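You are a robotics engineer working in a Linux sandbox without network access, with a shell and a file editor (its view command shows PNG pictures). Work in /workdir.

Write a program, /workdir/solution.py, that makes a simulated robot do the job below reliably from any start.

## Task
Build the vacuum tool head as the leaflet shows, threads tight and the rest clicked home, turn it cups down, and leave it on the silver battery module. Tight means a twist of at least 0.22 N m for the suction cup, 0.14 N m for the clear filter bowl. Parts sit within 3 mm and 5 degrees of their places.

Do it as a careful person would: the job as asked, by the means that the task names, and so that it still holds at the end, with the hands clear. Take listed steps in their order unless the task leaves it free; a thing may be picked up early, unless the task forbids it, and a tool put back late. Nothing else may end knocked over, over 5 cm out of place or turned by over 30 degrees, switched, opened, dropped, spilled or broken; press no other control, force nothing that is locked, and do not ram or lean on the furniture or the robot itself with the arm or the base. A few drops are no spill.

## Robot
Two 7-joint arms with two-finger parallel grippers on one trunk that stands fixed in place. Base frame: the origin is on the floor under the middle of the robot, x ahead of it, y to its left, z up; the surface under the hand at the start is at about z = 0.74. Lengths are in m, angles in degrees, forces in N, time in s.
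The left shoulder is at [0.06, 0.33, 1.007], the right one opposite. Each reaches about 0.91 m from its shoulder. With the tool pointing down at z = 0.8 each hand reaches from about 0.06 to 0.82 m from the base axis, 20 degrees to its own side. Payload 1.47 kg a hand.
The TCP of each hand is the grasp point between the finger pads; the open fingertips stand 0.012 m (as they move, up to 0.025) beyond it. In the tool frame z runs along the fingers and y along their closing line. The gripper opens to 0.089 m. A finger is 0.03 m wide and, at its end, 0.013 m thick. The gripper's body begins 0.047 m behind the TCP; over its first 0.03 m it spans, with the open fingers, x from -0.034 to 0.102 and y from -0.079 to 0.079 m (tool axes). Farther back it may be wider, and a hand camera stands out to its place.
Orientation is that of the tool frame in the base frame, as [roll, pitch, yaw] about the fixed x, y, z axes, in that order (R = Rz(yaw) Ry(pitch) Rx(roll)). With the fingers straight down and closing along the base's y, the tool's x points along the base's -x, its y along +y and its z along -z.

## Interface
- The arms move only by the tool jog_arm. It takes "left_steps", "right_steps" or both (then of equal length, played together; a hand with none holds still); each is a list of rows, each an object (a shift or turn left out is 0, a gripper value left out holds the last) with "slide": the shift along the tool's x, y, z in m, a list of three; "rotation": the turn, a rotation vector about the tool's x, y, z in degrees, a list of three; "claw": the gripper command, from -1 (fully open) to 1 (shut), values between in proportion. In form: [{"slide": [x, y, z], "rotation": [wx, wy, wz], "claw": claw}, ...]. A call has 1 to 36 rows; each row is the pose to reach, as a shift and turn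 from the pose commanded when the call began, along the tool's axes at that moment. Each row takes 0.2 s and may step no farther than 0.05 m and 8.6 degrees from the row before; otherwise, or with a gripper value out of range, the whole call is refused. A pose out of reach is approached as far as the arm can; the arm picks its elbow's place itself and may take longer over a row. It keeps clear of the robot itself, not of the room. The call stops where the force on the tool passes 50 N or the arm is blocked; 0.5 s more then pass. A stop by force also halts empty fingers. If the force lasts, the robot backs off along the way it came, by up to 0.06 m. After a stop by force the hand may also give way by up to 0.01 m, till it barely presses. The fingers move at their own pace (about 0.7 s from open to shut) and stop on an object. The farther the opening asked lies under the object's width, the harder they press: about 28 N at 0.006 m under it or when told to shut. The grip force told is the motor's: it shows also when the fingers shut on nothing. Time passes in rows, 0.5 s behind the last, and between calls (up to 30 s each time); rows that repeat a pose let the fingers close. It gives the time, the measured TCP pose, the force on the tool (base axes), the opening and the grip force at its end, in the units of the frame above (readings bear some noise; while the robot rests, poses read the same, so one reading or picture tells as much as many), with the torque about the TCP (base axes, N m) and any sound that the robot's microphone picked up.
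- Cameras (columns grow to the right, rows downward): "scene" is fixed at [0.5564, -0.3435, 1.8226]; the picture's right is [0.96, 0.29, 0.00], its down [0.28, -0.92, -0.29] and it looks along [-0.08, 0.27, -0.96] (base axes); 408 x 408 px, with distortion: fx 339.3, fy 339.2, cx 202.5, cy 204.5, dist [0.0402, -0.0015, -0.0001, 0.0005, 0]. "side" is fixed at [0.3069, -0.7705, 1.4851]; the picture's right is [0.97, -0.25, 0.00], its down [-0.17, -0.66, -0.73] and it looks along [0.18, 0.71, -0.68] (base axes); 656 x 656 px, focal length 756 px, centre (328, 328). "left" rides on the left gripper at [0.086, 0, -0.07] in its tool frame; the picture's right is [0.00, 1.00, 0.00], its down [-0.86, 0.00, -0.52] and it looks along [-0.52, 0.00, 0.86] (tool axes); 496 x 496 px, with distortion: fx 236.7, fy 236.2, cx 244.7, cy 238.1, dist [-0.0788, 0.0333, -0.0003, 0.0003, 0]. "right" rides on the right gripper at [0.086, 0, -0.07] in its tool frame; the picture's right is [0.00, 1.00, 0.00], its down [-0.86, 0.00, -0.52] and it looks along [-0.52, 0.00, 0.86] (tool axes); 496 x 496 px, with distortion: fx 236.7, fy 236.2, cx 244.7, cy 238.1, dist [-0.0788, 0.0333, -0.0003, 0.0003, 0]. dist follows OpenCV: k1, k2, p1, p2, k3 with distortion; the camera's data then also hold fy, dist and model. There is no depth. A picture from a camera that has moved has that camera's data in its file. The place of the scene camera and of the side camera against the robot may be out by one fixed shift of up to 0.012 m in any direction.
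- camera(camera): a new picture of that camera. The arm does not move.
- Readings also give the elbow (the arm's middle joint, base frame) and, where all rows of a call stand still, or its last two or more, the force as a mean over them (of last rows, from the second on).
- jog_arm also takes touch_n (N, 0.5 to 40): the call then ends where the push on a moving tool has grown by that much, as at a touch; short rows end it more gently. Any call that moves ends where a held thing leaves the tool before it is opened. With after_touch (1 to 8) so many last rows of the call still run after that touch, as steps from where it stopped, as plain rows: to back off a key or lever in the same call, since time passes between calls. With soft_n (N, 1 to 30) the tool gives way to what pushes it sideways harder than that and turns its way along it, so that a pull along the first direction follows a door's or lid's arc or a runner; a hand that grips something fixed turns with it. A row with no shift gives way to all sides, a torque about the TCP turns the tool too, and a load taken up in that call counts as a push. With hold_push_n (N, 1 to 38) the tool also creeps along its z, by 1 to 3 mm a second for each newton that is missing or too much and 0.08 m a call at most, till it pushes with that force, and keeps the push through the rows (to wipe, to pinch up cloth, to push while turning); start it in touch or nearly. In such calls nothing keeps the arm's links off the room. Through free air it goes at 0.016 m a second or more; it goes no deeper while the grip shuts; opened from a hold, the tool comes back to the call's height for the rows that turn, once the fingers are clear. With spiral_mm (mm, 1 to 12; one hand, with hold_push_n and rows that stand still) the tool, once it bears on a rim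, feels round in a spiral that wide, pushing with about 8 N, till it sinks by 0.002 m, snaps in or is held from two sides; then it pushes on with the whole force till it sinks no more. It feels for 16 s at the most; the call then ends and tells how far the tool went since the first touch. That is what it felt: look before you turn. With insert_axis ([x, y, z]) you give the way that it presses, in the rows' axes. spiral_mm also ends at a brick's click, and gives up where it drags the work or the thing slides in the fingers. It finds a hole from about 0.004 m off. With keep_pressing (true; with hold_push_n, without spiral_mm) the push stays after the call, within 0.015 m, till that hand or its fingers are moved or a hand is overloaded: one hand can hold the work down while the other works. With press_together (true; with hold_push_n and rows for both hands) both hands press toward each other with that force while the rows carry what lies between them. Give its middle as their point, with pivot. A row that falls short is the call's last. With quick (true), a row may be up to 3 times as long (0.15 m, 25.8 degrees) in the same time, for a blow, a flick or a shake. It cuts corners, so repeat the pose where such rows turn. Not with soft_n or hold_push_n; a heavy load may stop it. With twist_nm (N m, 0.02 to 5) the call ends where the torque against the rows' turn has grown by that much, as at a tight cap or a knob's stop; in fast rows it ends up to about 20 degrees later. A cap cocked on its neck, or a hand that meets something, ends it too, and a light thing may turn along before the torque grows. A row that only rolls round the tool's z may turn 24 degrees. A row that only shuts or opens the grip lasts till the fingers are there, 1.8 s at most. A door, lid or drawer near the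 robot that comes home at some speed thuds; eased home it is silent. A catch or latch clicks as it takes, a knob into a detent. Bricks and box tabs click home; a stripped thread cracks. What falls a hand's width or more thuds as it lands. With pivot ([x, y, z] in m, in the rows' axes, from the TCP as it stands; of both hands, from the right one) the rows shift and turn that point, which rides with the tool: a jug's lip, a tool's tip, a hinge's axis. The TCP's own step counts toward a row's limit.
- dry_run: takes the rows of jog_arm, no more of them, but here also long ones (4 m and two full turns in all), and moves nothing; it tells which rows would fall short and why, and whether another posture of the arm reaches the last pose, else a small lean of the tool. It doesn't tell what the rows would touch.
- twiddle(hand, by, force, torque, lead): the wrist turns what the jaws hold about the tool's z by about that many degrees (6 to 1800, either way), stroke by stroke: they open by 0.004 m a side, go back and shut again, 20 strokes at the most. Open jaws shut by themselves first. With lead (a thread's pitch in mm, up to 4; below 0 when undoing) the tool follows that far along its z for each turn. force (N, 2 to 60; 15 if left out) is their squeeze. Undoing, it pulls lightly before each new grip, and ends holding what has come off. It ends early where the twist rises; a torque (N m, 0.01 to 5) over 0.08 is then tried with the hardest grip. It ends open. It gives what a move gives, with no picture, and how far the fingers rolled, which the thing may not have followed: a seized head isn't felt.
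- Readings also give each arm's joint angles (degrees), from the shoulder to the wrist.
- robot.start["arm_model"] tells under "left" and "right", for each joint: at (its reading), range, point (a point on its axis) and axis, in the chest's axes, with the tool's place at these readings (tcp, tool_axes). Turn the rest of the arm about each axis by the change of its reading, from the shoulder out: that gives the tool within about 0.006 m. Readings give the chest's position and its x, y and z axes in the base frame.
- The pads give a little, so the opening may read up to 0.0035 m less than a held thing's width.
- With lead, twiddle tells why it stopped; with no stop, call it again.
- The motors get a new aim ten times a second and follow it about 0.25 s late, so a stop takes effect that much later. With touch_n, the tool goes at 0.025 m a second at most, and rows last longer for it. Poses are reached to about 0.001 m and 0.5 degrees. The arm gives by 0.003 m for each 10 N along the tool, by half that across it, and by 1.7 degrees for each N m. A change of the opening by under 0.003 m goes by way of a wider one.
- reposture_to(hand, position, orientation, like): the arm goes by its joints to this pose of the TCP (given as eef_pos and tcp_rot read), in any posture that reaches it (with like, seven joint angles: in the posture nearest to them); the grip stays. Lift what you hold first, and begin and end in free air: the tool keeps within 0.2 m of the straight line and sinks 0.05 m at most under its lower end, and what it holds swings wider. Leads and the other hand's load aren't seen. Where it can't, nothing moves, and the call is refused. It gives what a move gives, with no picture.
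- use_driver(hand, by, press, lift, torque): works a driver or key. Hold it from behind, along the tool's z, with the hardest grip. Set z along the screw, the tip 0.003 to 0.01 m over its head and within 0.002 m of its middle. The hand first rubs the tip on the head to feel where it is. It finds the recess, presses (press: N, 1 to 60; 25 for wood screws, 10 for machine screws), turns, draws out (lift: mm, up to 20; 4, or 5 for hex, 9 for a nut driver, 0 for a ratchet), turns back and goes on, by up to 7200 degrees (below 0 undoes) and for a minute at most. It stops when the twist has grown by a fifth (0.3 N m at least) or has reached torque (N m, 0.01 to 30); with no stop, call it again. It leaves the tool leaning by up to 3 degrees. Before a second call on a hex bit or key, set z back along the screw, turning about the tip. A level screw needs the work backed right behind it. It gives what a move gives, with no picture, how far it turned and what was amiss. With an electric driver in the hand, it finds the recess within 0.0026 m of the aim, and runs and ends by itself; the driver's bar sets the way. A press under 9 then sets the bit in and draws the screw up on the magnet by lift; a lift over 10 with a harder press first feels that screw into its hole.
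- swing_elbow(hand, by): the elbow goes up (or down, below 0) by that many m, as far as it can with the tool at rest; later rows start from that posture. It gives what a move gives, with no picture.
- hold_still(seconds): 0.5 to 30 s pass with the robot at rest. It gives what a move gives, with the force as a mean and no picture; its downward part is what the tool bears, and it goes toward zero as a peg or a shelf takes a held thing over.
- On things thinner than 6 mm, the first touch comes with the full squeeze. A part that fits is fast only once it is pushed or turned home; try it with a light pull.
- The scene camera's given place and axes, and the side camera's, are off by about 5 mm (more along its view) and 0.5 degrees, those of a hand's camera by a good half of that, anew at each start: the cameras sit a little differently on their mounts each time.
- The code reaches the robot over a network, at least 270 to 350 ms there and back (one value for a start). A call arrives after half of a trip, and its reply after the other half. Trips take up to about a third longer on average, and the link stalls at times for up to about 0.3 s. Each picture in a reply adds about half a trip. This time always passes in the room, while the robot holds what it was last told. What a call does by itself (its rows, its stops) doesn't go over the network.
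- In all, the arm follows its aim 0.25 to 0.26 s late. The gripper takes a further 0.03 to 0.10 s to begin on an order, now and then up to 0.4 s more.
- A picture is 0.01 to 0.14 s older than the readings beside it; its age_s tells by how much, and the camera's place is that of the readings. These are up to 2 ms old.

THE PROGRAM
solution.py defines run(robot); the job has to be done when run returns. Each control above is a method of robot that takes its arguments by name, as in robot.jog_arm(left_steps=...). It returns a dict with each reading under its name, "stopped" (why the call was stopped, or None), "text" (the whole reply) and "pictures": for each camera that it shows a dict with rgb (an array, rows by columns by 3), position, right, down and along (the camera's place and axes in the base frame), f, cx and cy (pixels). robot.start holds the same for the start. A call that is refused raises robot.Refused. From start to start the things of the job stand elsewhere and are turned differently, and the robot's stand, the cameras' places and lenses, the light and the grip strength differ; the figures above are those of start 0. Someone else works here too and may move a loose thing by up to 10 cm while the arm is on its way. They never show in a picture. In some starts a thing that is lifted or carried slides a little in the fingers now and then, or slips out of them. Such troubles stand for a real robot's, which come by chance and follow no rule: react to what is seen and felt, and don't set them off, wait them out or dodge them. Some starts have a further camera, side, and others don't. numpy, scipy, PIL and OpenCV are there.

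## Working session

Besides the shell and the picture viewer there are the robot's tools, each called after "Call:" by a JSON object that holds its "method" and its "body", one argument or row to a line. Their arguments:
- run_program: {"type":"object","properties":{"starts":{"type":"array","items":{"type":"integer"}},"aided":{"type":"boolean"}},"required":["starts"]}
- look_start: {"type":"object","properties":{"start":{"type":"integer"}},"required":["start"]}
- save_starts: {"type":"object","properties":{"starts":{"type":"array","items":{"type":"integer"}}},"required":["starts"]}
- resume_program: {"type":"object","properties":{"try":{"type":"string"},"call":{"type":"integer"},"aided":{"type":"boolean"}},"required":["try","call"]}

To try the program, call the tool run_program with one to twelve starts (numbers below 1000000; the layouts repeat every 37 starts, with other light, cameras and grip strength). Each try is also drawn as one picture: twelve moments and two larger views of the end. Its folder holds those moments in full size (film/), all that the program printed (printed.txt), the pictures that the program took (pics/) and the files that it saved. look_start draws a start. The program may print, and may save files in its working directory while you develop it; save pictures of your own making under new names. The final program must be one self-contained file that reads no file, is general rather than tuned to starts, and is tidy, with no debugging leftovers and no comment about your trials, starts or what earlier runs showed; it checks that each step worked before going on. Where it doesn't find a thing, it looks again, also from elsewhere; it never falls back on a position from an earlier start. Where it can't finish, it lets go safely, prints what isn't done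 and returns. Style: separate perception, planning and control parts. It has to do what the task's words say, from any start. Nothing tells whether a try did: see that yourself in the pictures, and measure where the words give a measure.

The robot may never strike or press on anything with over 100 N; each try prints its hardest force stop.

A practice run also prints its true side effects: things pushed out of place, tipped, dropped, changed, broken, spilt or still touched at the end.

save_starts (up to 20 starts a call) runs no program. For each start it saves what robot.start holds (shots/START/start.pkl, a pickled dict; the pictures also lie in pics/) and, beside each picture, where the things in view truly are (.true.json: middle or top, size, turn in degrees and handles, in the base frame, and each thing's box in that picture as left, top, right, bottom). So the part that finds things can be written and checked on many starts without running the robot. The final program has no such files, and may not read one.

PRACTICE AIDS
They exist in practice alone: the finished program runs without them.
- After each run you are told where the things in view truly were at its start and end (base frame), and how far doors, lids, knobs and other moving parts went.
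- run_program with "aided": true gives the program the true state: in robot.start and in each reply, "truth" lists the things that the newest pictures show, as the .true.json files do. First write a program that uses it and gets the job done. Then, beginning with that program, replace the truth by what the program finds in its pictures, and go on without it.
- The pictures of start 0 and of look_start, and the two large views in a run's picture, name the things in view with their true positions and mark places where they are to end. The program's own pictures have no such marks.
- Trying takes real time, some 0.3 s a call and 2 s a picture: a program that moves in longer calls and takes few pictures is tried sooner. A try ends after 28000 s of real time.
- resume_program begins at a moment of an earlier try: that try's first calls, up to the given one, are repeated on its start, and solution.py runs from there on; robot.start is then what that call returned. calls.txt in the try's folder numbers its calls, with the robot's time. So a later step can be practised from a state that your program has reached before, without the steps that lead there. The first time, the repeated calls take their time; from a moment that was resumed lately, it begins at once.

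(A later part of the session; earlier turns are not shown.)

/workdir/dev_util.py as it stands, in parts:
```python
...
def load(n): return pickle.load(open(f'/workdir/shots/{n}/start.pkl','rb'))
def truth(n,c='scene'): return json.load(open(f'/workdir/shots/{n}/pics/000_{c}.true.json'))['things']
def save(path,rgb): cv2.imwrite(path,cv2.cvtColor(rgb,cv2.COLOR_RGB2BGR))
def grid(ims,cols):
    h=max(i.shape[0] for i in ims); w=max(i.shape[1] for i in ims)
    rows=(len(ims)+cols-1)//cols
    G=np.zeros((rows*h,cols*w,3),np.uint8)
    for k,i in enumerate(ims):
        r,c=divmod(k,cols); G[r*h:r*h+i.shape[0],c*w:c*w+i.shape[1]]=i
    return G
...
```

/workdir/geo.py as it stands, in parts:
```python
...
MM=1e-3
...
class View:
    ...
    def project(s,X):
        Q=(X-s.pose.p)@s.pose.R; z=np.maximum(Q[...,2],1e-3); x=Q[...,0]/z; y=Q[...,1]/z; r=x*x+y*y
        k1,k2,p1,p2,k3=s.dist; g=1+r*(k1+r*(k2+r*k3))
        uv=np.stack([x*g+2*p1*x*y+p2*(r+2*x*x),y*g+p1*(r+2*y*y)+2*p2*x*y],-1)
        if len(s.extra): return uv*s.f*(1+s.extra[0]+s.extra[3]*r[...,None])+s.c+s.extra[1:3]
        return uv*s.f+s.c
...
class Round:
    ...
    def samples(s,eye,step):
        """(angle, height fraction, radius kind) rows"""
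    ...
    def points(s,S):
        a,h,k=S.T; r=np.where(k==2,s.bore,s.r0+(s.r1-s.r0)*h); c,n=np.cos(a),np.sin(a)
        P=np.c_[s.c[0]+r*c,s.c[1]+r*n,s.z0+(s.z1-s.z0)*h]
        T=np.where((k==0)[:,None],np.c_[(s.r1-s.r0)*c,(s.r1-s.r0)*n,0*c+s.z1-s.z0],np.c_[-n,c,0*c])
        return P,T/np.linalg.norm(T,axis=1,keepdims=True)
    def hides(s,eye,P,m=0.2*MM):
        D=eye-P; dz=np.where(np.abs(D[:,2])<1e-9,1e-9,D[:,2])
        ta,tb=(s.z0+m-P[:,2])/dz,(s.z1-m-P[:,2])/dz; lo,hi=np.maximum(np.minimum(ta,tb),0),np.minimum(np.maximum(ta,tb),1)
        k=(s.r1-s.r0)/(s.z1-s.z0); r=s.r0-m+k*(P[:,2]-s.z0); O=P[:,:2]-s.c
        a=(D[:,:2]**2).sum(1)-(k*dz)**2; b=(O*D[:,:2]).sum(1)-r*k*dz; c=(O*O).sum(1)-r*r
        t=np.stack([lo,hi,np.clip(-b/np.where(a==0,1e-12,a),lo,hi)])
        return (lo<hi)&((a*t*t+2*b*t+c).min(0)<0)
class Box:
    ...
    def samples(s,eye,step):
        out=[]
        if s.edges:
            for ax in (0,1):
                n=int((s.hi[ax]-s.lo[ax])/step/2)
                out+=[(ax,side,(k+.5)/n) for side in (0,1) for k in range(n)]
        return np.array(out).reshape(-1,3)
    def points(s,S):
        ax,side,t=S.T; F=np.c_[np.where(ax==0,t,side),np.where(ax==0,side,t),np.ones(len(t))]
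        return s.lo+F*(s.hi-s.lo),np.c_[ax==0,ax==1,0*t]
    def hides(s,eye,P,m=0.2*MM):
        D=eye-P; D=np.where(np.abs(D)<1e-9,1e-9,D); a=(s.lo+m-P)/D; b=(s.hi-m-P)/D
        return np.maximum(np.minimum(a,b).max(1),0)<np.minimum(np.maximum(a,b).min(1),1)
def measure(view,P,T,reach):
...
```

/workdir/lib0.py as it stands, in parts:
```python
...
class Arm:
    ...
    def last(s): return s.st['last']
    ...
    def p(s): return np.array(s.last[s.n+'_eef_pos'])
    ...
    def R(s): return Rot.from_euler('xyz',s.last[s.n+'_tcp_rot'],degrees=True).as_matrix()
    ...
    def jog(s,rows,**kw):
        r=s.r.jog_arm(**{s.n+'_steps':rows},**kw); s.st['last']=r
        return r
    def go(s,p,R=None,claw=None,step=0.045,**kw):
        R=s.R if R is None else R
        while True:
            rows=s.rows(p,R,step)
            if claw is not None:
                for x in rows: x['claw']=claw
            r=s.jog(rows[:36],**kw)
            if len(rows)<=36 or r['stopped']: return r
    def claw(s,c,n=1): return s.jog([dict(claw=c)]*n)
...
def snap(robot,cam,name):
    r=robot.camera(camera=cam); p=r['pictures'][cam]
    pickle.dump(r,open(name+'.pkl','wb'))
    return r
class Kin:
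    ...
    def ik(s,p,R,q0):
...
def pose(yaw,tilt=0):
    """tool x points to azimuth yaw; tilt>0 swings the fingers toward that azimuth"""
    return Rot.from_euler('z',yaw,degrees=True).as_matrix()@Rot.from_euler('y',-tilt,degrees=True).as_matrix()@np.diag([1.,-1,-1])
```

View /workdir/v/a.png

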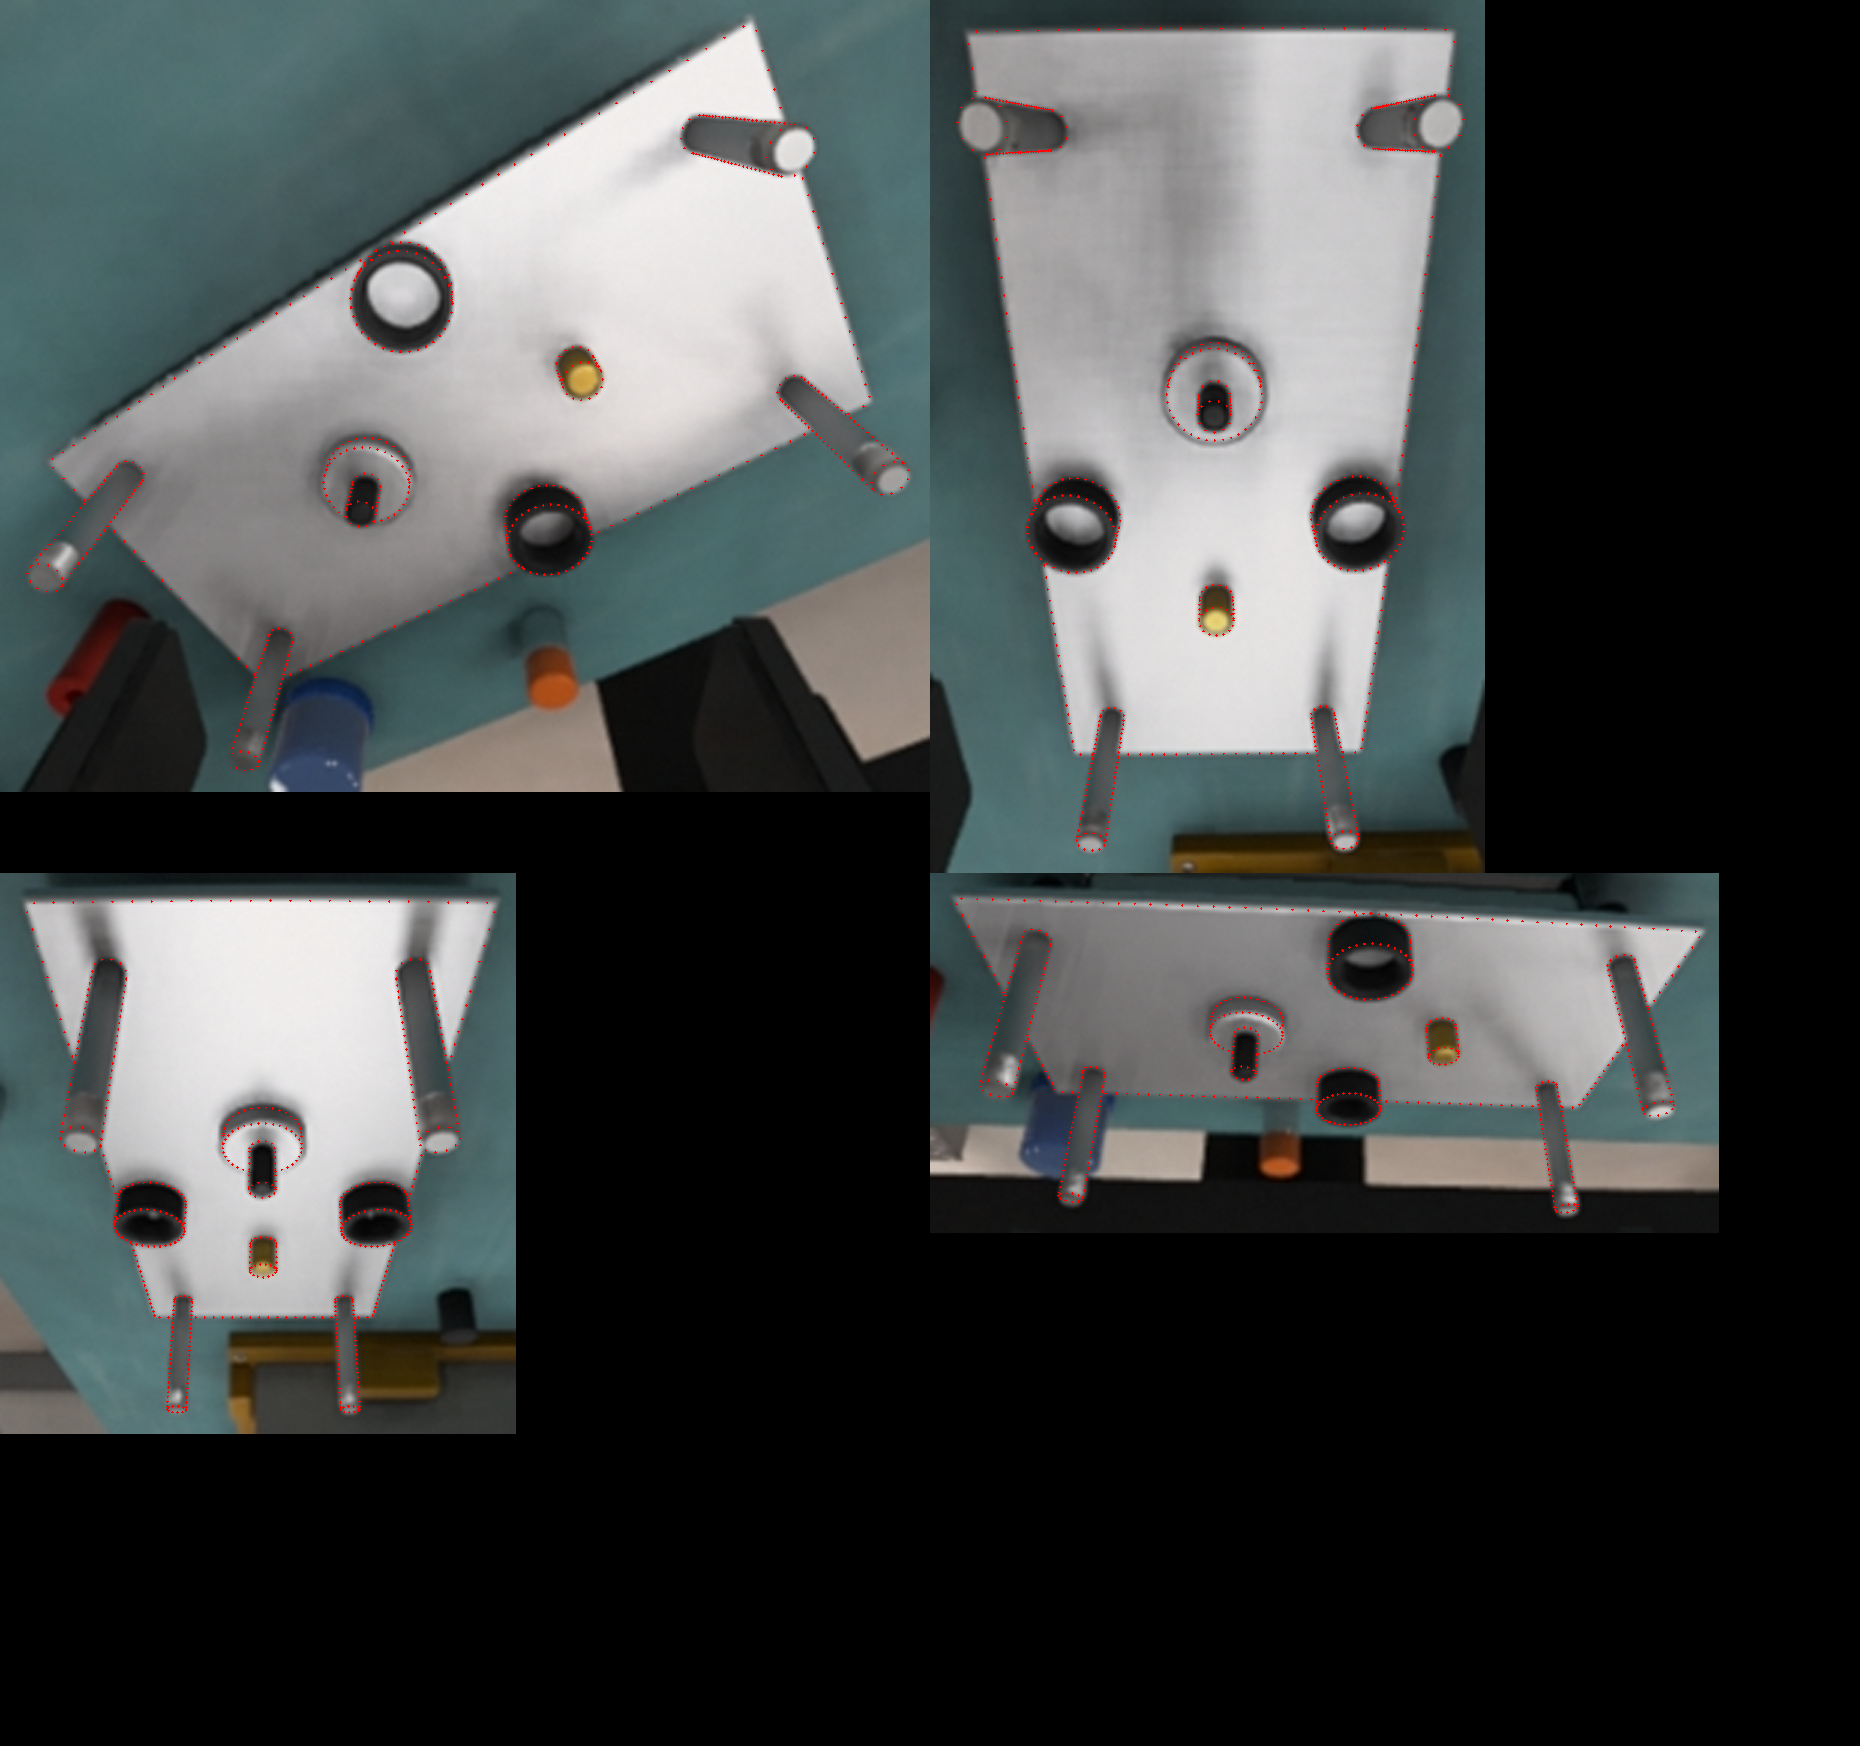

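```bash
cd /workdir; cat > fitparts.py <<'E'
from geo import *; from dev_util import *
np.set_printoptions(precision=2,suppress=True,linewidth=200)
x=np.load('x.npy'); mount=x[:6]*MM
V=[View(pk('runs/005_start0/v%02d.pkl'%k),mount) for k in range(26)]
def Rd(z0,z1,r0,r1=None,**k): return Round(0,0,z0*MM,z1*MM,r0*MM,None if r1 is None else r1*MM,**k)
models={
'filter':(dict(h=24,r=8.7,b=4),lambda h,r,b:[Rd(0,h,r,bore=b*MM)]),
'silencer':(dict(h=24,r=8.5),lambda h,r:[Rd(0,h,r)]),
'spacer':(dict(h=40,r=9.5,b=4.8),lambda h,r,b:[Rd(0,h,r,bore=b*MM)]),
'sensor':(dict(h=36,r=8,m=21,q=8),lambda h,r,m,q:[Rd(0,m,q,rims=(1,0)),Rd(m,h,r)]),
'ejector':(dict(h=35,r=9.2,m=25,q=4),lambda h,r,m,q:[Rd(0,m,r),Rd(m,h,q)]),
'bowl':(dict(h=38,r=15.5,m=7,q=16.5),lambda h,r,m,q:[Rd(0,m,q),Rd(m,h,r,rims=(0,1))]),
'cup':(dict(h=36,r=20,a=12,ra=11.5,rb=12,c=20,rc=17.5,d=24,rd=16),lambda h,r,a,ra,rb,c,rc,d,rd:[Rd(0,a,ra,rims=(1,0)),Rd(a,c,rb,rc),Rd(c,d,rc,rd,rims=(0,0)),Rd(d,h,rd,r,rims=(0,1))])}
ims=[]
for name,(G,fn) in models.items():
    Ts=[np.r_[t['centre'][:2],0.74] for t in truth(0) if t['name'].endswith(name)]
    x=np.r_[np.zeros(2*len(Ts)),list(G.values())]; x0=x.copy(); n=2*len(Ts)
    def un(x): return [T+np.r_[x[2*i:2*i+2]*MM,0] for i,T in enumerate(Ts)],fn(*x[n:])
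    for reach in (4,3,2,2,1.5):
        C,M=un(x); obs=[]
        for i,c in enumerate(C):
            for v in V:
                uv=v.project(c+[0,0,0.02]); d=np.linalg.norm(v.pose.p-c)
                if d>0.36 or (c-v.pose.p)@v.pose.R[:,2]<0.6*d or not(25<uv[0]<470 and 25<uv[1]<(340 if 170<uv[0]<320 else 260)): continue
                eye=v.pose.p-c; Ss=[]
                for s in M:
                    S=s.samples(eye,0.002); P,T=s.points(S); Ss.append(S[~np.any([o.hides(eye,P) for o in M],0)])
                P,T=[np.concatenate(a) for a in zip(*[s.points(S) for s,S in zip(M,Ss)])]
                q,nn,g=measure(v,P+c,T,reach); obs.append((i,v,Ss,q,nn,np.clip((g-4)/12,0,1),d*np.arcsin(eye[2]/d)))
        def res(x):
            C,M=un(x)
            return np.concatenate([((v.project(C[i]+np.concatenate([s.points(S)[0] for s,S in zip(M,Ss)]))-q)*nn).sum(1)*w for i,v,Ss,q,nn,w,_ in obs]+[(x-x0)*0.3])
        x=least_squares(res,x,loss='cauchy',f_scale=reach/5,max_nfev=6).x
    print(name,len(obs),x[:n],{k:round(float(v),2) for k,v in zip(G,x[n:])})
    C,M=un(x)
    for i,v,Ss,q,nn,w,_ in sorted(obs,key=lambda o:o[-1])[:3]:
        uv=v.project(C[i]+np.concatenate([s.points(S)[0] for s,S in zip(M,Ss)])); lo=(uv.mean(0)-30).astype(int).clip(0,435)
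        im=cv2.resize(gam(v.rgb[lo[1]:lo[1]+60,lo[0]:lo[0]+60]),None,fx=4,fy=4,interpolation=cv2.INTER_CUBIC)
        for u in uv: cv2.circle(im,tuple((((u-lo+.5)*4-.5)*16).astype(int)),12,(0,255,0),-1,shift=4)
        ims.append(im[::-1,::-1])
save('v/a.png',grid(ims,7))
save('v/b.png',grid([gam(pk('runs/005_start0/c%+.2f.pkl'%c)['rgb'][200:],0.6) for c in (-1,-0.5,0,0.5,0.75,1)],3))
E
python3 fitparts.py
```

```text
filter 12 [-0.29  0.59] {'h': 23.13, 'r': 9.19, 'b': 4.37}
silencer 11 [-0.34 -0.03] {'h': 22.13, 'r': 8.85}
spacer 29 [-0.82  0.56 -1.34 -0.03 -1.03  0.6  -1.08  0.6 ] {'h': 39.53, 'r': 9.78, 'b': 5.17}
sensor 18 [-0.95  0.1  -1.09  0.33] {'h': 34.69, 'r': 7.8, 'm': 22.2, 'q': 7.82}
ejector 5 [-0.86 -0.24] {'h': 34.14, 'r': 9.48, 'm': 24.49, 'q': 3.72}
bowl 15 [-0.5  -0.15] {'h': 36.45, 'r': 16.27, 'm': 8.17, 'q': 16.8}
cup 26 [-0.95  0.32 -0.87  0.5  -0.44 -0.   -1.15 -0.34] {'h': 35.54, 'r': 19.95, 'a': 13.17, 'ra': 12.09, 'rb': 13.71, 'c': 18.04, 'rc': 18.17, 'd': 23.28, 'rd': 16.81}
```

View /workdir/v/a.png

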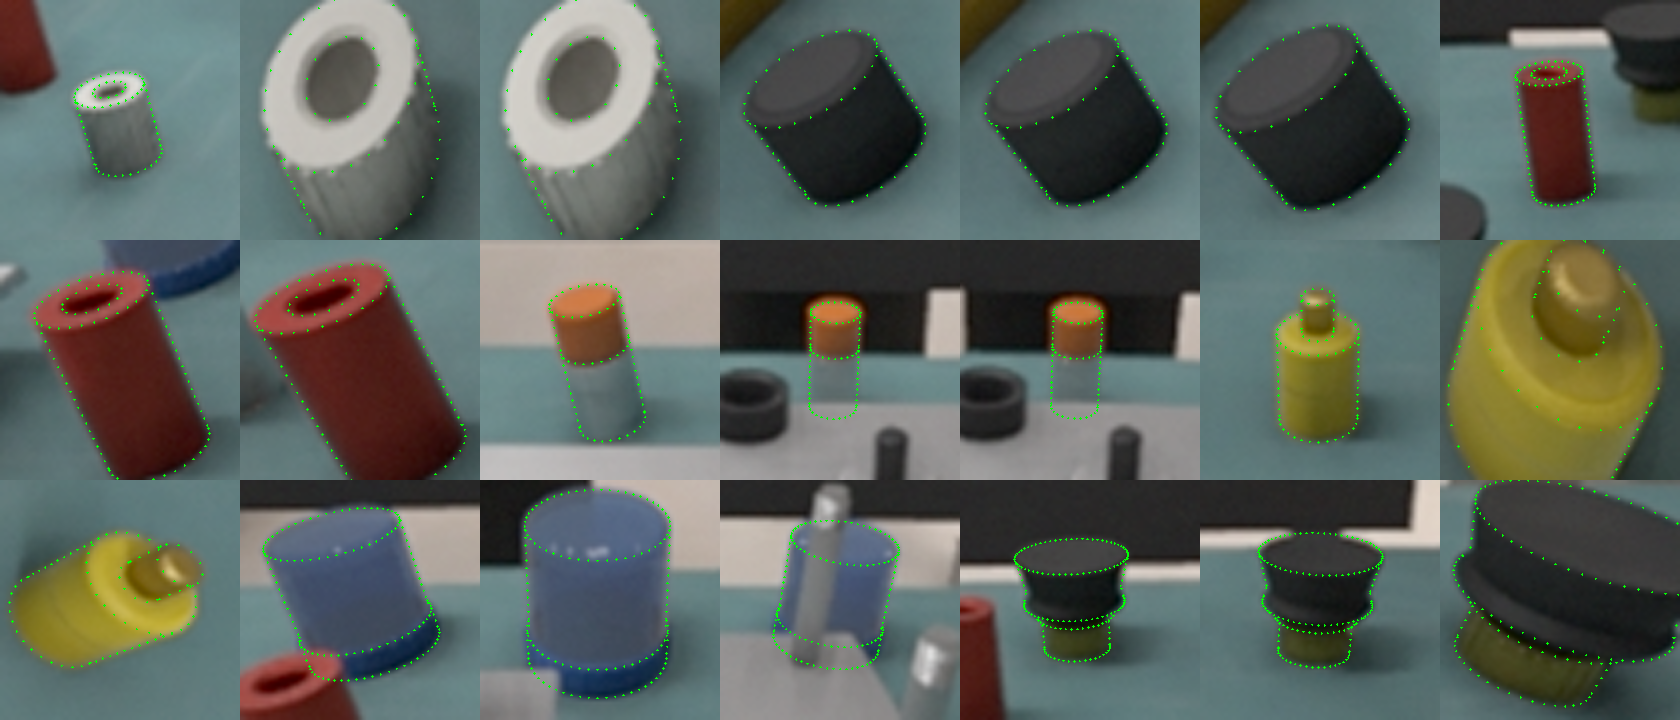

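View /workdir/v/b.png

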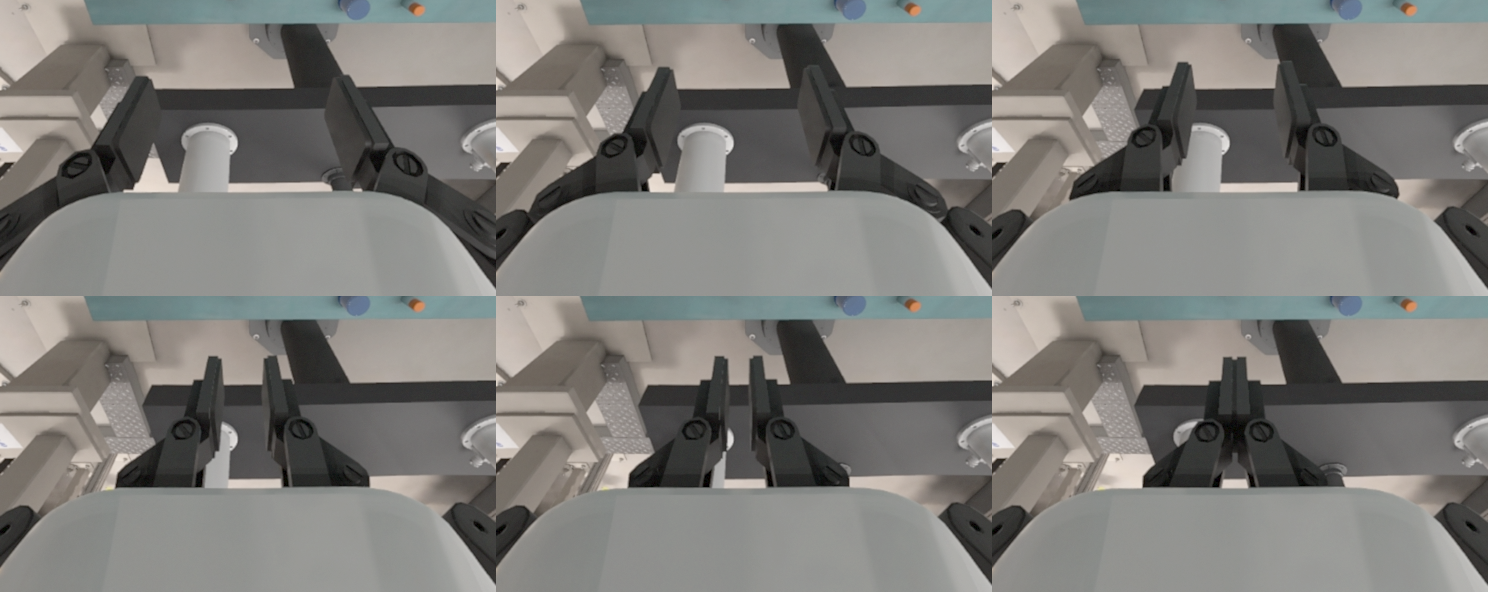

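```bash
cd /workdir
cat > exp_head.py <<'E'
np.set_printoptions(precision=2,suppress=True,linewidth=200)
def euler(R): return Rot.from_matrix(R).as_euler('xyz',degrees=True).tolist()
class X:
    def __init__(s,robot):
        s.r=robot; s.st={'last':robot.start}; s.L=Arm(robot,'left',s.st); s.R=Arm(robot,'right',s.st)
        if 'arm_model' in robot.start: s.K={h:Kin(robot.start['arm_model'][h],np.array(robot.start['chest position'])) for h in ('left','right')}
    def repost(s,A,p,R):
        sg=1 if A.n=='right' else -1; az=np.degrees(np.arctan2(p[1]+sg*0.33,p[0]-0.06))
        q,e=s.K[A.n].ik(np.array(p),R,[sg*az,10,0,100,0,80,0])
        s.st['last']=s.r.reposture_to(hand=A.n,position=list(p),orientation=euler(R),like=q.tolist())
def line(A,tag=''):
    r=A.last; n=A.n
    known=('clock','left_','right_','chest','left j','right j')
    ex=[l for l in r['text'].split('\n') if not l.startswith(known)]
    print(tag,'t=%.1f'%r['clock'],'p',A.p*1000,r[n+'_tcp_rot'],'F',r.get(n+'_mean force',r[n+'_wrist_force']),'T',r[n+'_wrist_torque'],'o',r[n+'_opening'],r[n+'_grip_force'],*ex)
def fine(A,p,R,n=3):
    for k in range(n):
        A.go(p,R)
        if np.linalg.norm((A.p-p)[:2])<0.0003: break
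E
cat lib0.py exp_head.py > solution.py; cat >> solution.py <<'E'
def run(robot):
    x=X(robot); L,Rr=x.L,x.R
    x.repost(Rr,[0.3,-0.55,1.05],pose(-40)); x.repost(L,[0.55,0.0,0.95],pose(-30))
    p0=L.p; R0=L.R; c=np.zeros(3)
    for d in [(0,0,0),(0,0,0),(30,0,0),(0,0,0),(.5,0,0),(.5,0,0),(-.5,0,0),(-.5,0,0),(0,.5,0),(0,.5,0),(0,-1,0),(0,0,30),(0,0,5),(0,0,5),(0,0,5),(0,0,5),(0,0,-40),(-30,0,-10),(0,0,0)]:
        d=np.array(d)*1e-3; c+=d; L.jog([dict(slide=d.tolist())]); print(d*1000,'err',(R0.T@(L.p-p0)-c)*1000,L.last['left_tcp_rot'])
    for k in range(3):
        x.st['last']=robot.hold_still(seconds=1); print('hold err',(R0.T@(L.p-p0)-c)*1000,L.last['left_tcp_rot'])
    # silencer-free test: filter with the left hand
    f=np.array([0.6227,-0.0524,0.74]); R=pose(-30)
    L.go(f+[0,0,0.10],R,claw=0.1); fine(L,f+[0,0,0.06],R); line(L,'above'); L.go(f+[0,0,0.033],R); line(L,'down')
    L.claw(1); line(L,'shut'); g=L.p-f; print('grip offset',g*1000); snap(robot,'left','held0')
    L.go(f+[0,0,0.13],R); line(L,'lifted');snap(robot,'left','held1')
    s=np.array([0.4891,0.0062,0.74])
    L.go(s+g+[0,0,0.1],R); fine(L,s+g+[0,0,0.051],R); line(L,'over'); snap(robot,'left','held2')
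    for k in range(26):
        L.jog([dict(slide=[0,0,0.001])]*3); line(L,'z=%.1f'%((L.p-g-s)[2]*1000))
        if abs(L.last['left_mean force' if 'left_mean force' in L.last else 'left_wrist_force'][2])>25: break
    snap(robot,'left','held3'); print(L.last['text'])
    L.claw(0.2); line(L,'open'); L.go(L.p+[0,0,0.04]); snap(robot,'left','held4')
E
```

```text
(no output)
```

Call:
{"method": "run_program", "body": {
  "starts": [0],
  "aided": true
}}

```text
start 0: the program ran to its end; ended at 95 s after 68 calls; force stops 0; side effects: none; picture: runs/006_start0/film.png
truly, at the start (base frame, m): silver battery module top [0.56, -0.35, 0.837], turned -90.0 degrees; tool head frame middle [0.49, -0.02, 0.778], turned -90.0 degrees; red spacer middle [0.631, 0.162, 0.76], turned -143.0 degrees; red spacer middle [0.498, 0.241, 0.76], turned -104.0 degrees; red spacer middle [0.475, 0.125, 0.76], turned 179.0 degrees; red spacer middle [0.678, -0.097, 0.76], turned -131.0 degrees; white filter middle [0.623, -0.053, 0.752], turned 139.0 degrees; suction cup middle [0.437, 0.267, 0.758], turned -175.0 degrees; suction cup middle [0.579, 0.222, 0.758], turned -112.0 degrees; suction cup middle [0.67, 0.036, 0.758], turned -37.0 degrees; suction cup middle [0.469, 0.354, 0.758], turned -162.0 degrees; clear filter bowl middle [0.401, 0.088, 0.759], turned -24.0 degrees; yellow ejector middle [0.574, 0.307, 0.757], turned -49.0 degrees; black silencer middle [0.586, -0.153, 0.752], turned -110.0 degrees; orange tipped sensor middle [0.615, 0.114, 0.758], turned -66.0 degrees; orange tipped sensor middle [0.399, -0.004, 0.758], turned 128.0 degrees
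truly, at the end (base frame, m): silver battery module top [0.56, -0.35, 0.837], turned -90.0 degrees; tool head frame middle [0.49, -0.019, 0.778], turned -90.0 degrees; red spacer middle [0.631, 0.162, 0.76], turned -143.0 degrees; red spacer middle [0.498, 0.241, 0.76], turned -104.0 degrees; red spacer middle [0.475, 0.125, 0.76], turned 179.0 degrees; red spacer middle [0.678, -0.097, 0.76], turned -131.0 degrees; white filter middle [0.491, 0.007, 0.786], turned 139.0 degrees; suction cup middle [0.437, 0.267, 0.758], turned -175.0 degrees; suction cup middle [0.579, 0.222, 0.758], turned -112.0 degrees; suction cup middle [0.67, 0.036, 0.758], turned -37.0 degrees; suction cup middle [0.469, 0.354, 0.758], turned -162.0 degrees; clear filter bowl middle [0.401, 0.088, 0.759], turned -24.0 degrees; yellow ejector middle [0.574, 0.307, 0.757], turned -49.0 degrees; black silencer middle [0.586, -0.153, 0.752], turned -110.0 degrees; orange tipped sensor middle [0.615, 0.114, 0.758], turned -66.0 degrees; orange tipped sensor middle [0.399, -0.004, 0.758], turned 128.0 degrees
0.03, -0.04, -0.03] o 0.0179 28.4
z=37.5 t=73.8 p [489.1   7.4 810.6] [-180.0, 0.0, -30.0] F [-0.03, -0.88, 0.26] T [-0.04, 0.03, -0.01] o 0.0179 28.3
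z=36.4 t=75.3 p [489.2   7.3 809.5] [-180.0, 0.0, -30.0] F [0.47, -0.06, -0.31] T [0.0, 0.0, 0.01] o 0.0179 27.8
z=35.5 t=76.7 p [489.4   7.6 808.6] [-180.0, 0.0, -30.0] F [-0.24, 0.02, -0.34] T [0.04, 0.0, -0.01] o 0.0179 27.7
z=34.5 t=78.1 p [489.3   7.5 807.6] [-180.0, 0.0, -30.0] F [0.23, 0.11, 0.28] T [-0.01, -0.01, -0.01] o 0.0179 27.6
z=34.1 t=79.5 p [489.5   7.4 807.2] [-180.0, -0.1, -30.0] F [-0.16, -0.13, 1.29] T [-0.04, -0.03, -0.01] o 0.0179 27.6
z=34.1 t=80.9 p [489.6   7.3 807.2] [-180.0, -0.1, -30.0] F [-1.07, 0.73, 4.29] T [-0.01, 0.03, 0.01] o 0.0179 27.6
z=34.1 t=82.3 p [489.6   7.3 807.2] [179.9, -0.2, -30.0] F [-1.07, 0.12, 4.94] T [0.05, -0.01, -0.03] o 0.0179 28.0
z=34.1 t=83.8 p [489.7   7.3 807.2] [179.9, -0.2, -30.0] F [-1.72, 0.83, 7.02] T [-0.01, 0.01, -0.01] o 0.0179 28.1
z=34.1 t=85.2 p [489.7   7.2 807.2] [179.9, -0.2, -30.0] F [-2.47, 1.12, 9.2] T [0.0, 0.02, 0.0] o 0.0179 27.9
z=33.9 t=86.6 p [489.8   7.3 807. ] [179.9, -0.2, -30.0] F [-3.35, 1.72, 10.57] T [0.03, 0.03, 0.01] o 0.0179 28.3
z=33.9 t=88.0 p [490.    7.1 807. ] [-180.0, -0.2, -30.0] F [-3.97, 2.29, 12.83] T [0.06, 0.08, 0.02] o 0.0179 27.4
z=33.9 t=89.5 p [490.    7.1 807. ] [179.9, -0.2, -30.1] F [-5.4, 3.26, 14.63] T [0.09, 0.07, 0.0] o 0.0179 27.5
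z=33.9 t=91.0 p [490.1   7.1 807. ] [179.9, -0.2, -30.1] F [-4.99, 3.39, 14.47] T [0.07, 0.12, -0.02] o 0.0179 28.1
clock: 91.0
left_eef_pos: [0.4901, 0.0071, 0.807]
left_tcp_rot: [179.9, -0.2, -30.1]
left_wrist_force: [-5.2, 3.6, 14.1]
left_mean force: [-4.99, 3.39, 14.47]
left_wrist_torque: [0.07, 0.12, -0.02]
left_opening: 0.0179
left_grip_force: 28.1
left_joint angles: [35.2, 24.9, 1.8, 112.1, -1.1, 42.8, 7.6]
left_elbow: [0.1993, 0.23, 1.2511]
right_eef_pos: [0.2996, -0.5498, 1.0502]
right_tcp_rot: [-179.8, 0.0, -40.0]
right_wrist_force: [-0.4, -0.4, 0.5]
right_mean force: [-0.2, 0.36, -0.02]
right_wrist_torque: [0.02, -0.03, 0.0]
right_opening: 0.0887
right_grip_force: 0.0
right_joint angles: [-40.8, -30.1, -1.4, 131.2, -0.5, 78.9, -1.9]
right_elbow: [-0.0161, -0.2644, 1.2842]
left joints allow a turn about the tool's z of: [220.0, -200.0]
chest position: [-0.0004, 0.0, 1.007]
chest axes: [[1.0, 0.0, 0.0004], [0.0, 1.0, -0.0001], [-0.0004, 0.0001, 1.0]]
open t=93.1 p [489.9   7.2 807. ] [180.0, 0.0, -30.0] F [-0.21, 0.17, 0.28] T [0.01, 0.0, 0.03] o 0.0355 0.1
```

```bash
cd /workdir; head -56 runs/006_start0/printed.txt | cut -c1-220
```

```text
[0. 0. 0.] err [-0.12  0.19 -0.4 ] [179.8, 0.0, -30.0]
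[0. 0. 0.] err [-0.12  0.19 -0.3 ] [179.8, 0.0, -30.0]
[30.  0.  0.] err [ 0.13 -0.37  0.3 ] [179.8, 0.1, -30.0]
[0. 0. 0.] err [ 0.02  0.04 -0.3 ] [179.8, 0.0, -30.0]
[0.5 0.  0. ] err [ 0.46  0.88 -0.1 ] [179.8, 0.0, -30.0]
[0.5 0.  0. ] err [-0.    0.75 -0.1 ] [179.8, 0.0, -30.0]
[-0.5  0.   0. ] err [ 0.5   0.75 -0.1 ] [179.8, 0.0, -30.0]
[-0.5  0.   0. ] err [ 0.   -0.18 -0.2 ] [179.8, 0.0, -30.0]
[0.  0.5 0. ] err [-0.84  0.27 -0.4 ] [179.8, 0.0, -30.0]
[0.  0.5 0. ] err [-0.07  0.71 -0.09] [179.8, 0.0, -30.0]
[ 0. -1.  0.] err [-0.63  0.53 -0.4 ] [179.8, 0.0, -30.0]
[ 0.  0. 30.] err [-0.03  0.66 -0.7 ] [179.8, 0.0, -30.0]
[0. 0. 5.] err [ 0.42  0.62 -0.7 ] [179.8, 0.0, -30.0]
[0. 0. 5.] err [ 0.23  0.48 -0.9 ] [179.8, 0.0, -30.0]
[0. 0. 5.] err [ 0.01  0.47 -0.4 ] [179.8, 0.0, -30.0]
[0. 0. 5.] err [ 0.01  0.45 -0.4 ] [179.8, -0.1, -30.0]
[  0.   0. -40.] err [-1.07  0.51  1.3 ] [179.8, 0.0, -30.0]
[-30.   0. -10.] err [0.47 0.42 0.2 ] [179.8, 0.0, -30.0]
[0. 0. 0.] err [0.39 0.47 0.3 ] [179.8, 0.0, -30.0]
hold err [0.39 0.47 0.3 ] [179.8, 0.0, -30.0]
hold err [0.47 0.42 0.3 ] [179.8, 0.0, -30.0]
hold err [0.39 0.47 0.3 ] [179.8, 0.0, -30.0]
above t=40.4 p [622.3 -52.  799.7] [179.9, 0.4, -30.0] F [0.7, -0.3, -0.1] T [-0.01, 0.0, -0.04] o 0.0401 0.2
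down t=41.5 p [622.9 -51.8 772.3] [-179.8, 0.1, -30.0] F [1.2, 0.1, -0.6] T [0.01, -0.01, 0.0] o 0.0401 0.1
shut t=43.7 p [623.  -52.2 773.1] [180.0, -0.3, -30.0] F [0.06, 0.12, 0.37] T [0.0, 0.03, 0.0] o 0.0179 28.4
grip offset [ 0.3  0.2 33.1]
lifted t=46.3 p [622.4 -52.7 868.5] [-180.0, 0.0, -30.0] F [0.3, 0.4, -0.3] T [-0.01, 0.0, 0.01] o 0.0179 28.4
over t=52.6 p [489.3   6.  824. ] [-180.0, 0.0, -30.0] F [0.5, 0.3, 0.8] T [0.0, -0.01, 0.0] o 0.0179 27.7
z=50.9 t=54.5 p [489.3   6.5 824. ] [-180.0, 0.0, -30.0] F [0.16, 0.03, 0.19] T [-0.02, 0.03, -0.01] o 0.0179 28.5
z=49.4 t=55.9 p [489.7   6.5 822.5] [-180.0, 0.0, -30.0] F [0.05, 0.29, -0.37] T [0.01, -0.01, 0.0] o 0.0179 28.3
z=48.7 t=57.3 p [489.6   6.4 821.8] [-180.0, 0.0, -30.0] F [0.12, 0.3, -0.08] T [-0.02, -0.01, 0.0] o 0.0179 28.6
z=47.6 t=58.8 p [489.9   6.5 820.7] [-180.0, 0.0, -30.0] F [-0.08, 0.21, -0.17] T [0.0, -0.02, 0.0] o 0.0179 28.0
z=46.9 t=60.2 p [489.6   6.5 820. ] [-180.0, 0.0, -30.0] F [0.09, -0.14, 0.17] T [-0.01, 0.0, 0.0] o 0.0179 28.2
z=45.3 t=61.6 p [489.7   6.3 818.4] [-180.0, 0.0, -30.0] F [-0.18, -0.16, 0.17] T [0.02, 0.03, 0.0] o 0.0179 27.9
z=44.2 t=63.1 p [489.7   6.5 817.3] [-180.0, 0.0, -30.0] F [0.2, -0.13, -0.21] T [0.03, -0.01, 0.0] o 0.0179 27.6
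z=43.3 t=64.5 p [489.8   6.6 816.4] [-180.0, 0.0, -30.0] F [0.3, 0.34, 0.04] T [-0.01, -0.01, 0.04] o 0.0179 27.6
z=42.5 t=65.9 p [490.    6.6 815.6] [-180.0, 0.0, -30.0] F [0.09, 0.06, -0.12] T [-0.02, -0.04, -0.04] o 0.0179 27.1
z=41.4 t=67.3 p [489.6   6.3 814.5] [-180.0, 0.0, -30.0] F [-0.16, -0.16, 0.15] T [0.02, 0.01, -0.03] o 0.0179 27.7
z=40.3 t=68.8 p [489.7   6.7 813.4] [-180.0, 0.0, -30.0] F [0.22, -0.12, -0.13] T [-0.03, 0.03, 0.01] o 0.0179 28.2
z=39.5 t=70.2 p [489.7   6.3 812.6] [-180.0, 0.0, -30.0] F [-0.15, 0.08, -0.14] T [0.01, 0.04, 0.02] o 0.0179 27.7
z=38.6 t=72.4 p [489.3   7.3 811.7] [179.9, -0.1, -30.0] F [0.04, -1.35, 0.04] T [-0.03, -0.04, -0.03] o 0.0179 28.4
z=37.5 t=73.8 p [489.1   7.4 810.6] [-180.0, 0.0, -30.0] F [-0.03, -0.88, 0.26] T [-0.04, 0.03, -0.01] o 0.0179 28.3
z=36.4 t=75.3 p [489.2   7.3 809.5] [-180.0, 0.0, -30.0] F [0.47, -0.06, -0.31] T [0.0, 0.0, 0.01] o 0.0179 27.8
z=35.5 t=76.7 p [489.4   7.6 808.6] [-180.0, 0.0, -30.0] F [-0.24, 0.02, -0.34] T [0.04, 0.0, -0.01] o 0.0179 27.7
z=34.5 t=78.1 p [489.3   7.5 807.6] [-180.0, 0.0, -30.0] F [0.23, 0.11, 0.28] T [-0.01, -0.01, -0.01] o 0.0179 27.6
z=34.1 t=79.5 p [489.5   7.4 807.2] [-180.0, -0.1, -30.0] F [-0.16, -0.13, 1.29] T [-0.04, -0.03, -0.01] o 0.0179 27.6
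z=34.1 t=80.9 p [489.6   7.3 807.2] [-180.0, -0.1, -30.0] F [-1.07, 0.73, 4.29] T [-0.01, 0.03, 0.01] o 0.0179 27.6
z=34.1 t=82.3 p [489.6   7.3 807.2] [179.9, -0.2, -30.0] F [-1.07, 0.12, 4.94] T [0.05, -0.01, -0.03] o 0.0179 28.0
z=34.1 t=83.8 p [489.7   7.3 807.2] [179.9, -0.2, -30.0] F [-1.72, 0.83, 7.02] T [-0.01, 0.01, -0.01] o 0.0179 28.1
z=34.1 t=85.2 p [489.7   7.2 807.2] [179.9, -0.2, -30.0] F [-2.47, 1.12, 9.2] T [0.0, 0.02, 0.0] o 0.0179 27.9
z=33.9 t=86.6 p [489.8   7.3 807. ] [179.9, -0.2, -30.0] F [-3.35, 1.72, 10.57] T [0.03, 0.03, 0.01] o 0.0179 28.3
z=33.9 t=88.0 p [490.    7.1 807. ] [-180.0, -0.2, -30.0] F [-3.97, 2.29, 12.83] T [0.06, 0.08, 0.02] o 0.0179 27.4
z=33.9 t=89.5 p [490.    7.1 807. ] [179.9, -0.2, -30.1] F [-5.4, 3.26, 14.63] T [0.09, 0.07, 0.0] o 0.0179 27.5
z=33.9 t=91.0 p [490.1   7.1 807. ] [179.9, -0.2, -30.1] F [-4.99, 3.39, 14.47] T [0.07, 0.12, -0.02] o 0.0179 28.1
clock: 91.0
left_eef_pos: [0.4901, 0.0071, 0.807]
```

```bash
cd /workdir; tail -8 runs/006_start0/calls.txt; cat lib0.py exp_head.py > solution.py; cat >> solution.py <<'E'
def run(robot):
    x=X(robot); L,Rr=x.L,x.R
    print(list(robot.start)); line(L,'start')
    for f in (16,19,22,25,28,32):
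        L.jog([dict(slide=[0,0,0])]*8,hold_push_n=f); line(L,'push%d'%f)
    snap(robot,'left','a')
    for k in range(9):
        L.jog([dict(slide=[0,0,-0.001])]*3); line(L,'pull')
        if L.last['left_mean force'][2]<-5: break
    L.claw(0.2); line(L,'open'); L.go(L.p+[0,0,0.04]); snap(robot,'left','b')
E
```

```text
61 86.6 s jog_arm
62 88.0 s jog_arm
63 89.5 s jog_arm
64 91.0 s jog_arm
65 91.3 s camera
66 93.1 s jog_arm
67 94.3 s jog_arm
68 94.6 s camera
```

Call:
{"method": "resume_program", "body": {
  "try": "runs/006_start0",
  "call": 64,
  "aided": true
}}

```text
start 0: the program ran to its end; ended at 121 s after 19 calls; force stops 0; side effects: none; picture: runs/007_start0/film.png
truly, at the start (base frame, m): silver battery module top [0.56, -0.35, 0.837], turned -90.0 degrees; tool head frame middle [0.49, -0.02, 0.778], turned -90.0 degrees; red spacer middle [0.631, 0.162, 0.76], turned -143.0 degrees; red spacer middle [0.498, 0.241, 0.76], turned -104.0 degrees; red spacer middle [0.475, 0.125, 0.76], turned 179.0 degrees; red spacer middle [0.678, -0.097, 0.76], turned -131.0 degrees; white filter middle [0.623, -0.053, 0.752], turned 139.0 degrees; suction cup middle [0.437, 0.267, 0.758], turned -175.0 degrees; suction cup middle [0.579, 0.222, 0.758], turned -112.0 degrees; suction cup middle [0.67, 0.036, 0.758], turned -37.0 degrees; suction cup middle [0.469, 0.354, 0.758], turned -162.0 degrees; clear filter bowl middle [0.401, 0.088, 0.759], turned -24.0 degrees; yellow ejector middle [0.574, 0.307, 0.757], turned -49.0 degrees; black silencer middle [0.586, -0.153, 0.752], turned -110.0 degrees; orange tipped sensor middle [0.615, 0.114, 0.758], turned -66.0 degrees; orange tipped sensor middle [0.399, -0.004, 0.758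], turned 128.0 degrees
truly, at the end (base frame, m): silver battery module top [0.56, -0.35, 0.837], turned -90.0 degrees; tool head frame middle [0.491, -0.02, 0.778], turned -90.0 degrees; red spacer middle [0.631, 0.162, 0.76], turned -143.0 degrees; red spacer middle [0.498, 0.241, 0.76], turned -104.0 degrees; red spacer middle [0.475, 0.125, 0.76], turned 179.0 degrees; red spacer middle [0.678, -0.097, 0.76], turned -131.0 degrees; white filter middle [0.491, 0.006, 0.786], turned 141.0 degrees; suction cup middle [0.437, 0.267, 0.758], turned -175.0 degrees; suction cup middle [0.579, 0.222, 0.758], turned -112.0 degrees; suction cup middle [0.67, 0.036, 0.758], turned -37.0 degrees; suction cup middle [0.469, 0.354, 0.758], turned -162.0 degrees; clear filter bowl middle [0.401, 0.088, 0.759], turned -24.0 degrees; yellow ejector middle [0.574, 0.307, 0.757], turned -49.0 degrees; black silencer middle [0.586, -0.153, 0.752], turned -110.0 degrees; orange tipped sensor middle [0.615, 0.114, 0.758], turned -66.0 degrees; orange tipped sensor middle [0.399, -0.004, 0.758], turned 128.0 degrees
['stopped', 'text', 'clock', 'left_eef_pos', 'left_tcp_rot', 'left_wrist_force', 'left_mean force', 'left_wrist_torque', 'left_opening', 'left_grip_force', 'left_joint angles', 'left_elbow', 'right_eef_pos', 'right_tcp_rot', 'right_wrist_force', 'right_mean force', 'right_wrist_torque', 'right_opening', 'right_grip_force', 'right_joint angles', 'right_elbow', "left joints allow a turn about the tool's z of", 'chest position', 'chest axes', 'truth', 'pictures', 'arm_model']
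start t=89.1 p [489.9   6.9 806.6] [180.0, 0.0, -30.0] F [-5.17, 3.37, 14.86] T [0.07, 0.15, 0.04] o 0.018 27.3
push16 t=91.5 p [490.2   6.7 806.5] [180.0, -0.1, -30.1] F [-5.75, 3.88, 15.92] T [0.05, 0.11, -0.04] o 0.018 28.1
push19 t=93.9 p [491.    6.  804.3] [-180.0, -0.3, -30.1] F [-4.72, 3.57, 17.3] T [0.03, 0.04, -0.02] o 0.0177 28.1
push22 t=96.4 p [492.    5.7 799.3] [-180.0, -0.4, -30.0] F [-4.2, 3.11, 19.36] T [0.06, 0.12, -0.01] o 0.0177 28.2
push25 t=98.8 p [492.1   5.6 799.3] [-180.0, -0.4, -30.0] F [-5.96, 4.67, 24.84] T [0.14, 0.17, 0.02] o 0.0177 27.8
push28 t=101.3 p [492.2   5.5 799.3] [-180.0, -0.4, -30.0] F [-7.1, 5.39, 27.99] T [0.12, 0.19, 0.0] o 0.0177 28.3
push32 t=103.8 p [492.3   5.4 799.2] [-180.0, -0.4, -30.0] F [-8.98, 6.8, 31.87] T [0.19, 0.32, -0.01] o 0.0177 27.8
pull t=105.6 p [492.4   5.4 799.2] [-180.0, -0.4, -30.0] F [-8.23, 6.24, 30.0] T [0.15, 0.21, -0.02] o 0.0177 27.9
pull t=107.0 p [492.4   5.4 799.2] [-180.0, -0.4, -30.0] F [-7.19, 6.13, 28.61] T [0.13, 0.2, 0.02] o 0.0177 28.1
pull t=108.5 p [492.5   5.3 799.2] [-180.0, -0.4, -30.0] F [-6.77, 4.97, 26.35] T [0.13, 0.18, -0.02] o 0.0177 28.0
pull t=110.0 p [492.5   5.3 799.2] [-180.0, -0.4, -30.0] F [-5.67, 4.58, 24.72] T [0.14, 0.15, -0.06] o 0.0177 28.0
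pull t=111.4 p [492.5   5.3 799.2] [-180.0, -0.4, -30.0] F [-4.94, 3.86, 22.73] T [0.15, 0.16, -0.04] o 0.0177 27.6
pull t=112.8 p [492.5   5.3 799.1] [-180.0, -0.4, -30.1] F [-3.63, 3.0, 21.06] T [0.12, 0.09, -0.06] o 0.0177 27.6
pull t=114.3 p [492.4   5.3 799.1] [179.9, -0.5, -30.1] F [-2.37, 1.02, 18.42] T [0.03, 0.1, 0.04] o 0.0177 28.3
pull t=115.7 p [492.5   5.3 799.1] [-180.0, -0.4, -30.1] F [-2.43, 1.87, 17.07] T [0.05, 0.08, -0.03] o 0.0177 27.7
pull t=117.1 p [492.5   5.2 799.1] [-180.0, -0.4, -30.0] F [-1.5, 1.22, 15.14] T [0.03, 0.07, -0.04] o 0.0177 28.0
open t=118.8 p [492.3   5.4 799.1] [-180.0, -0.4, -30.1] F [-0.03, -0.11, 0.07] T [-0.01, 0.01, 0.04] o 0.0356 0.1
```

```bash
cd /workdir; cat lib0.py exp_head.py > solution.py; cat >> solution.py <<'E'
def run(robot):
    x=X(robot); L,Rr=x.L,x.R
    line(L,'start')
    L.jog([dict(slide=[0,0,-0.006])]*3); line(L,'relax')
    for k in range(9):
        L.jog([dict(slide=[0,0,-0.001])]*3); line(L,'pull')
        if L.last['left_mean force'][2]<-5: break
    L.jog([dict(slide=[0,0,0.001*k]) for k in range(1,15)],touch_n=6); line(L,'touch'); print(L.last['stopped'])
    L.claw(0.2); line(L,'open'); L.go(L.p+[0,0,0.03]); L.claw(1); line(L,'shut')
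    L.jog([dict(slide=[0,0,0.002*k]) for k in range(1,15)],touch_n=4); line(L,'touch')
    for f in (10,20,30,38):
        L.jog([dict(slide=[0,0,0])]*8,hold_push_n=f); line(L,'push%d'%f)
    L.go(L.p+[0,0,0.03]); L.claw(0.2); L.go([0.4898,0.0068,0.807]); L.claw(1); line(L,'regrip')
    for k in range(9):
        L.jog([dict(slide=[0,0,-0.001])]*3); line(L,'pull')
        if L.last['left_mean force'][2]<-5: break
    L.go([0.4898,0.0068,0.807]);L.claw(0.2); L.go(L.p+[0,0,0.04]); snap(robot,'left','b')
E
```

```text
(no output)
```

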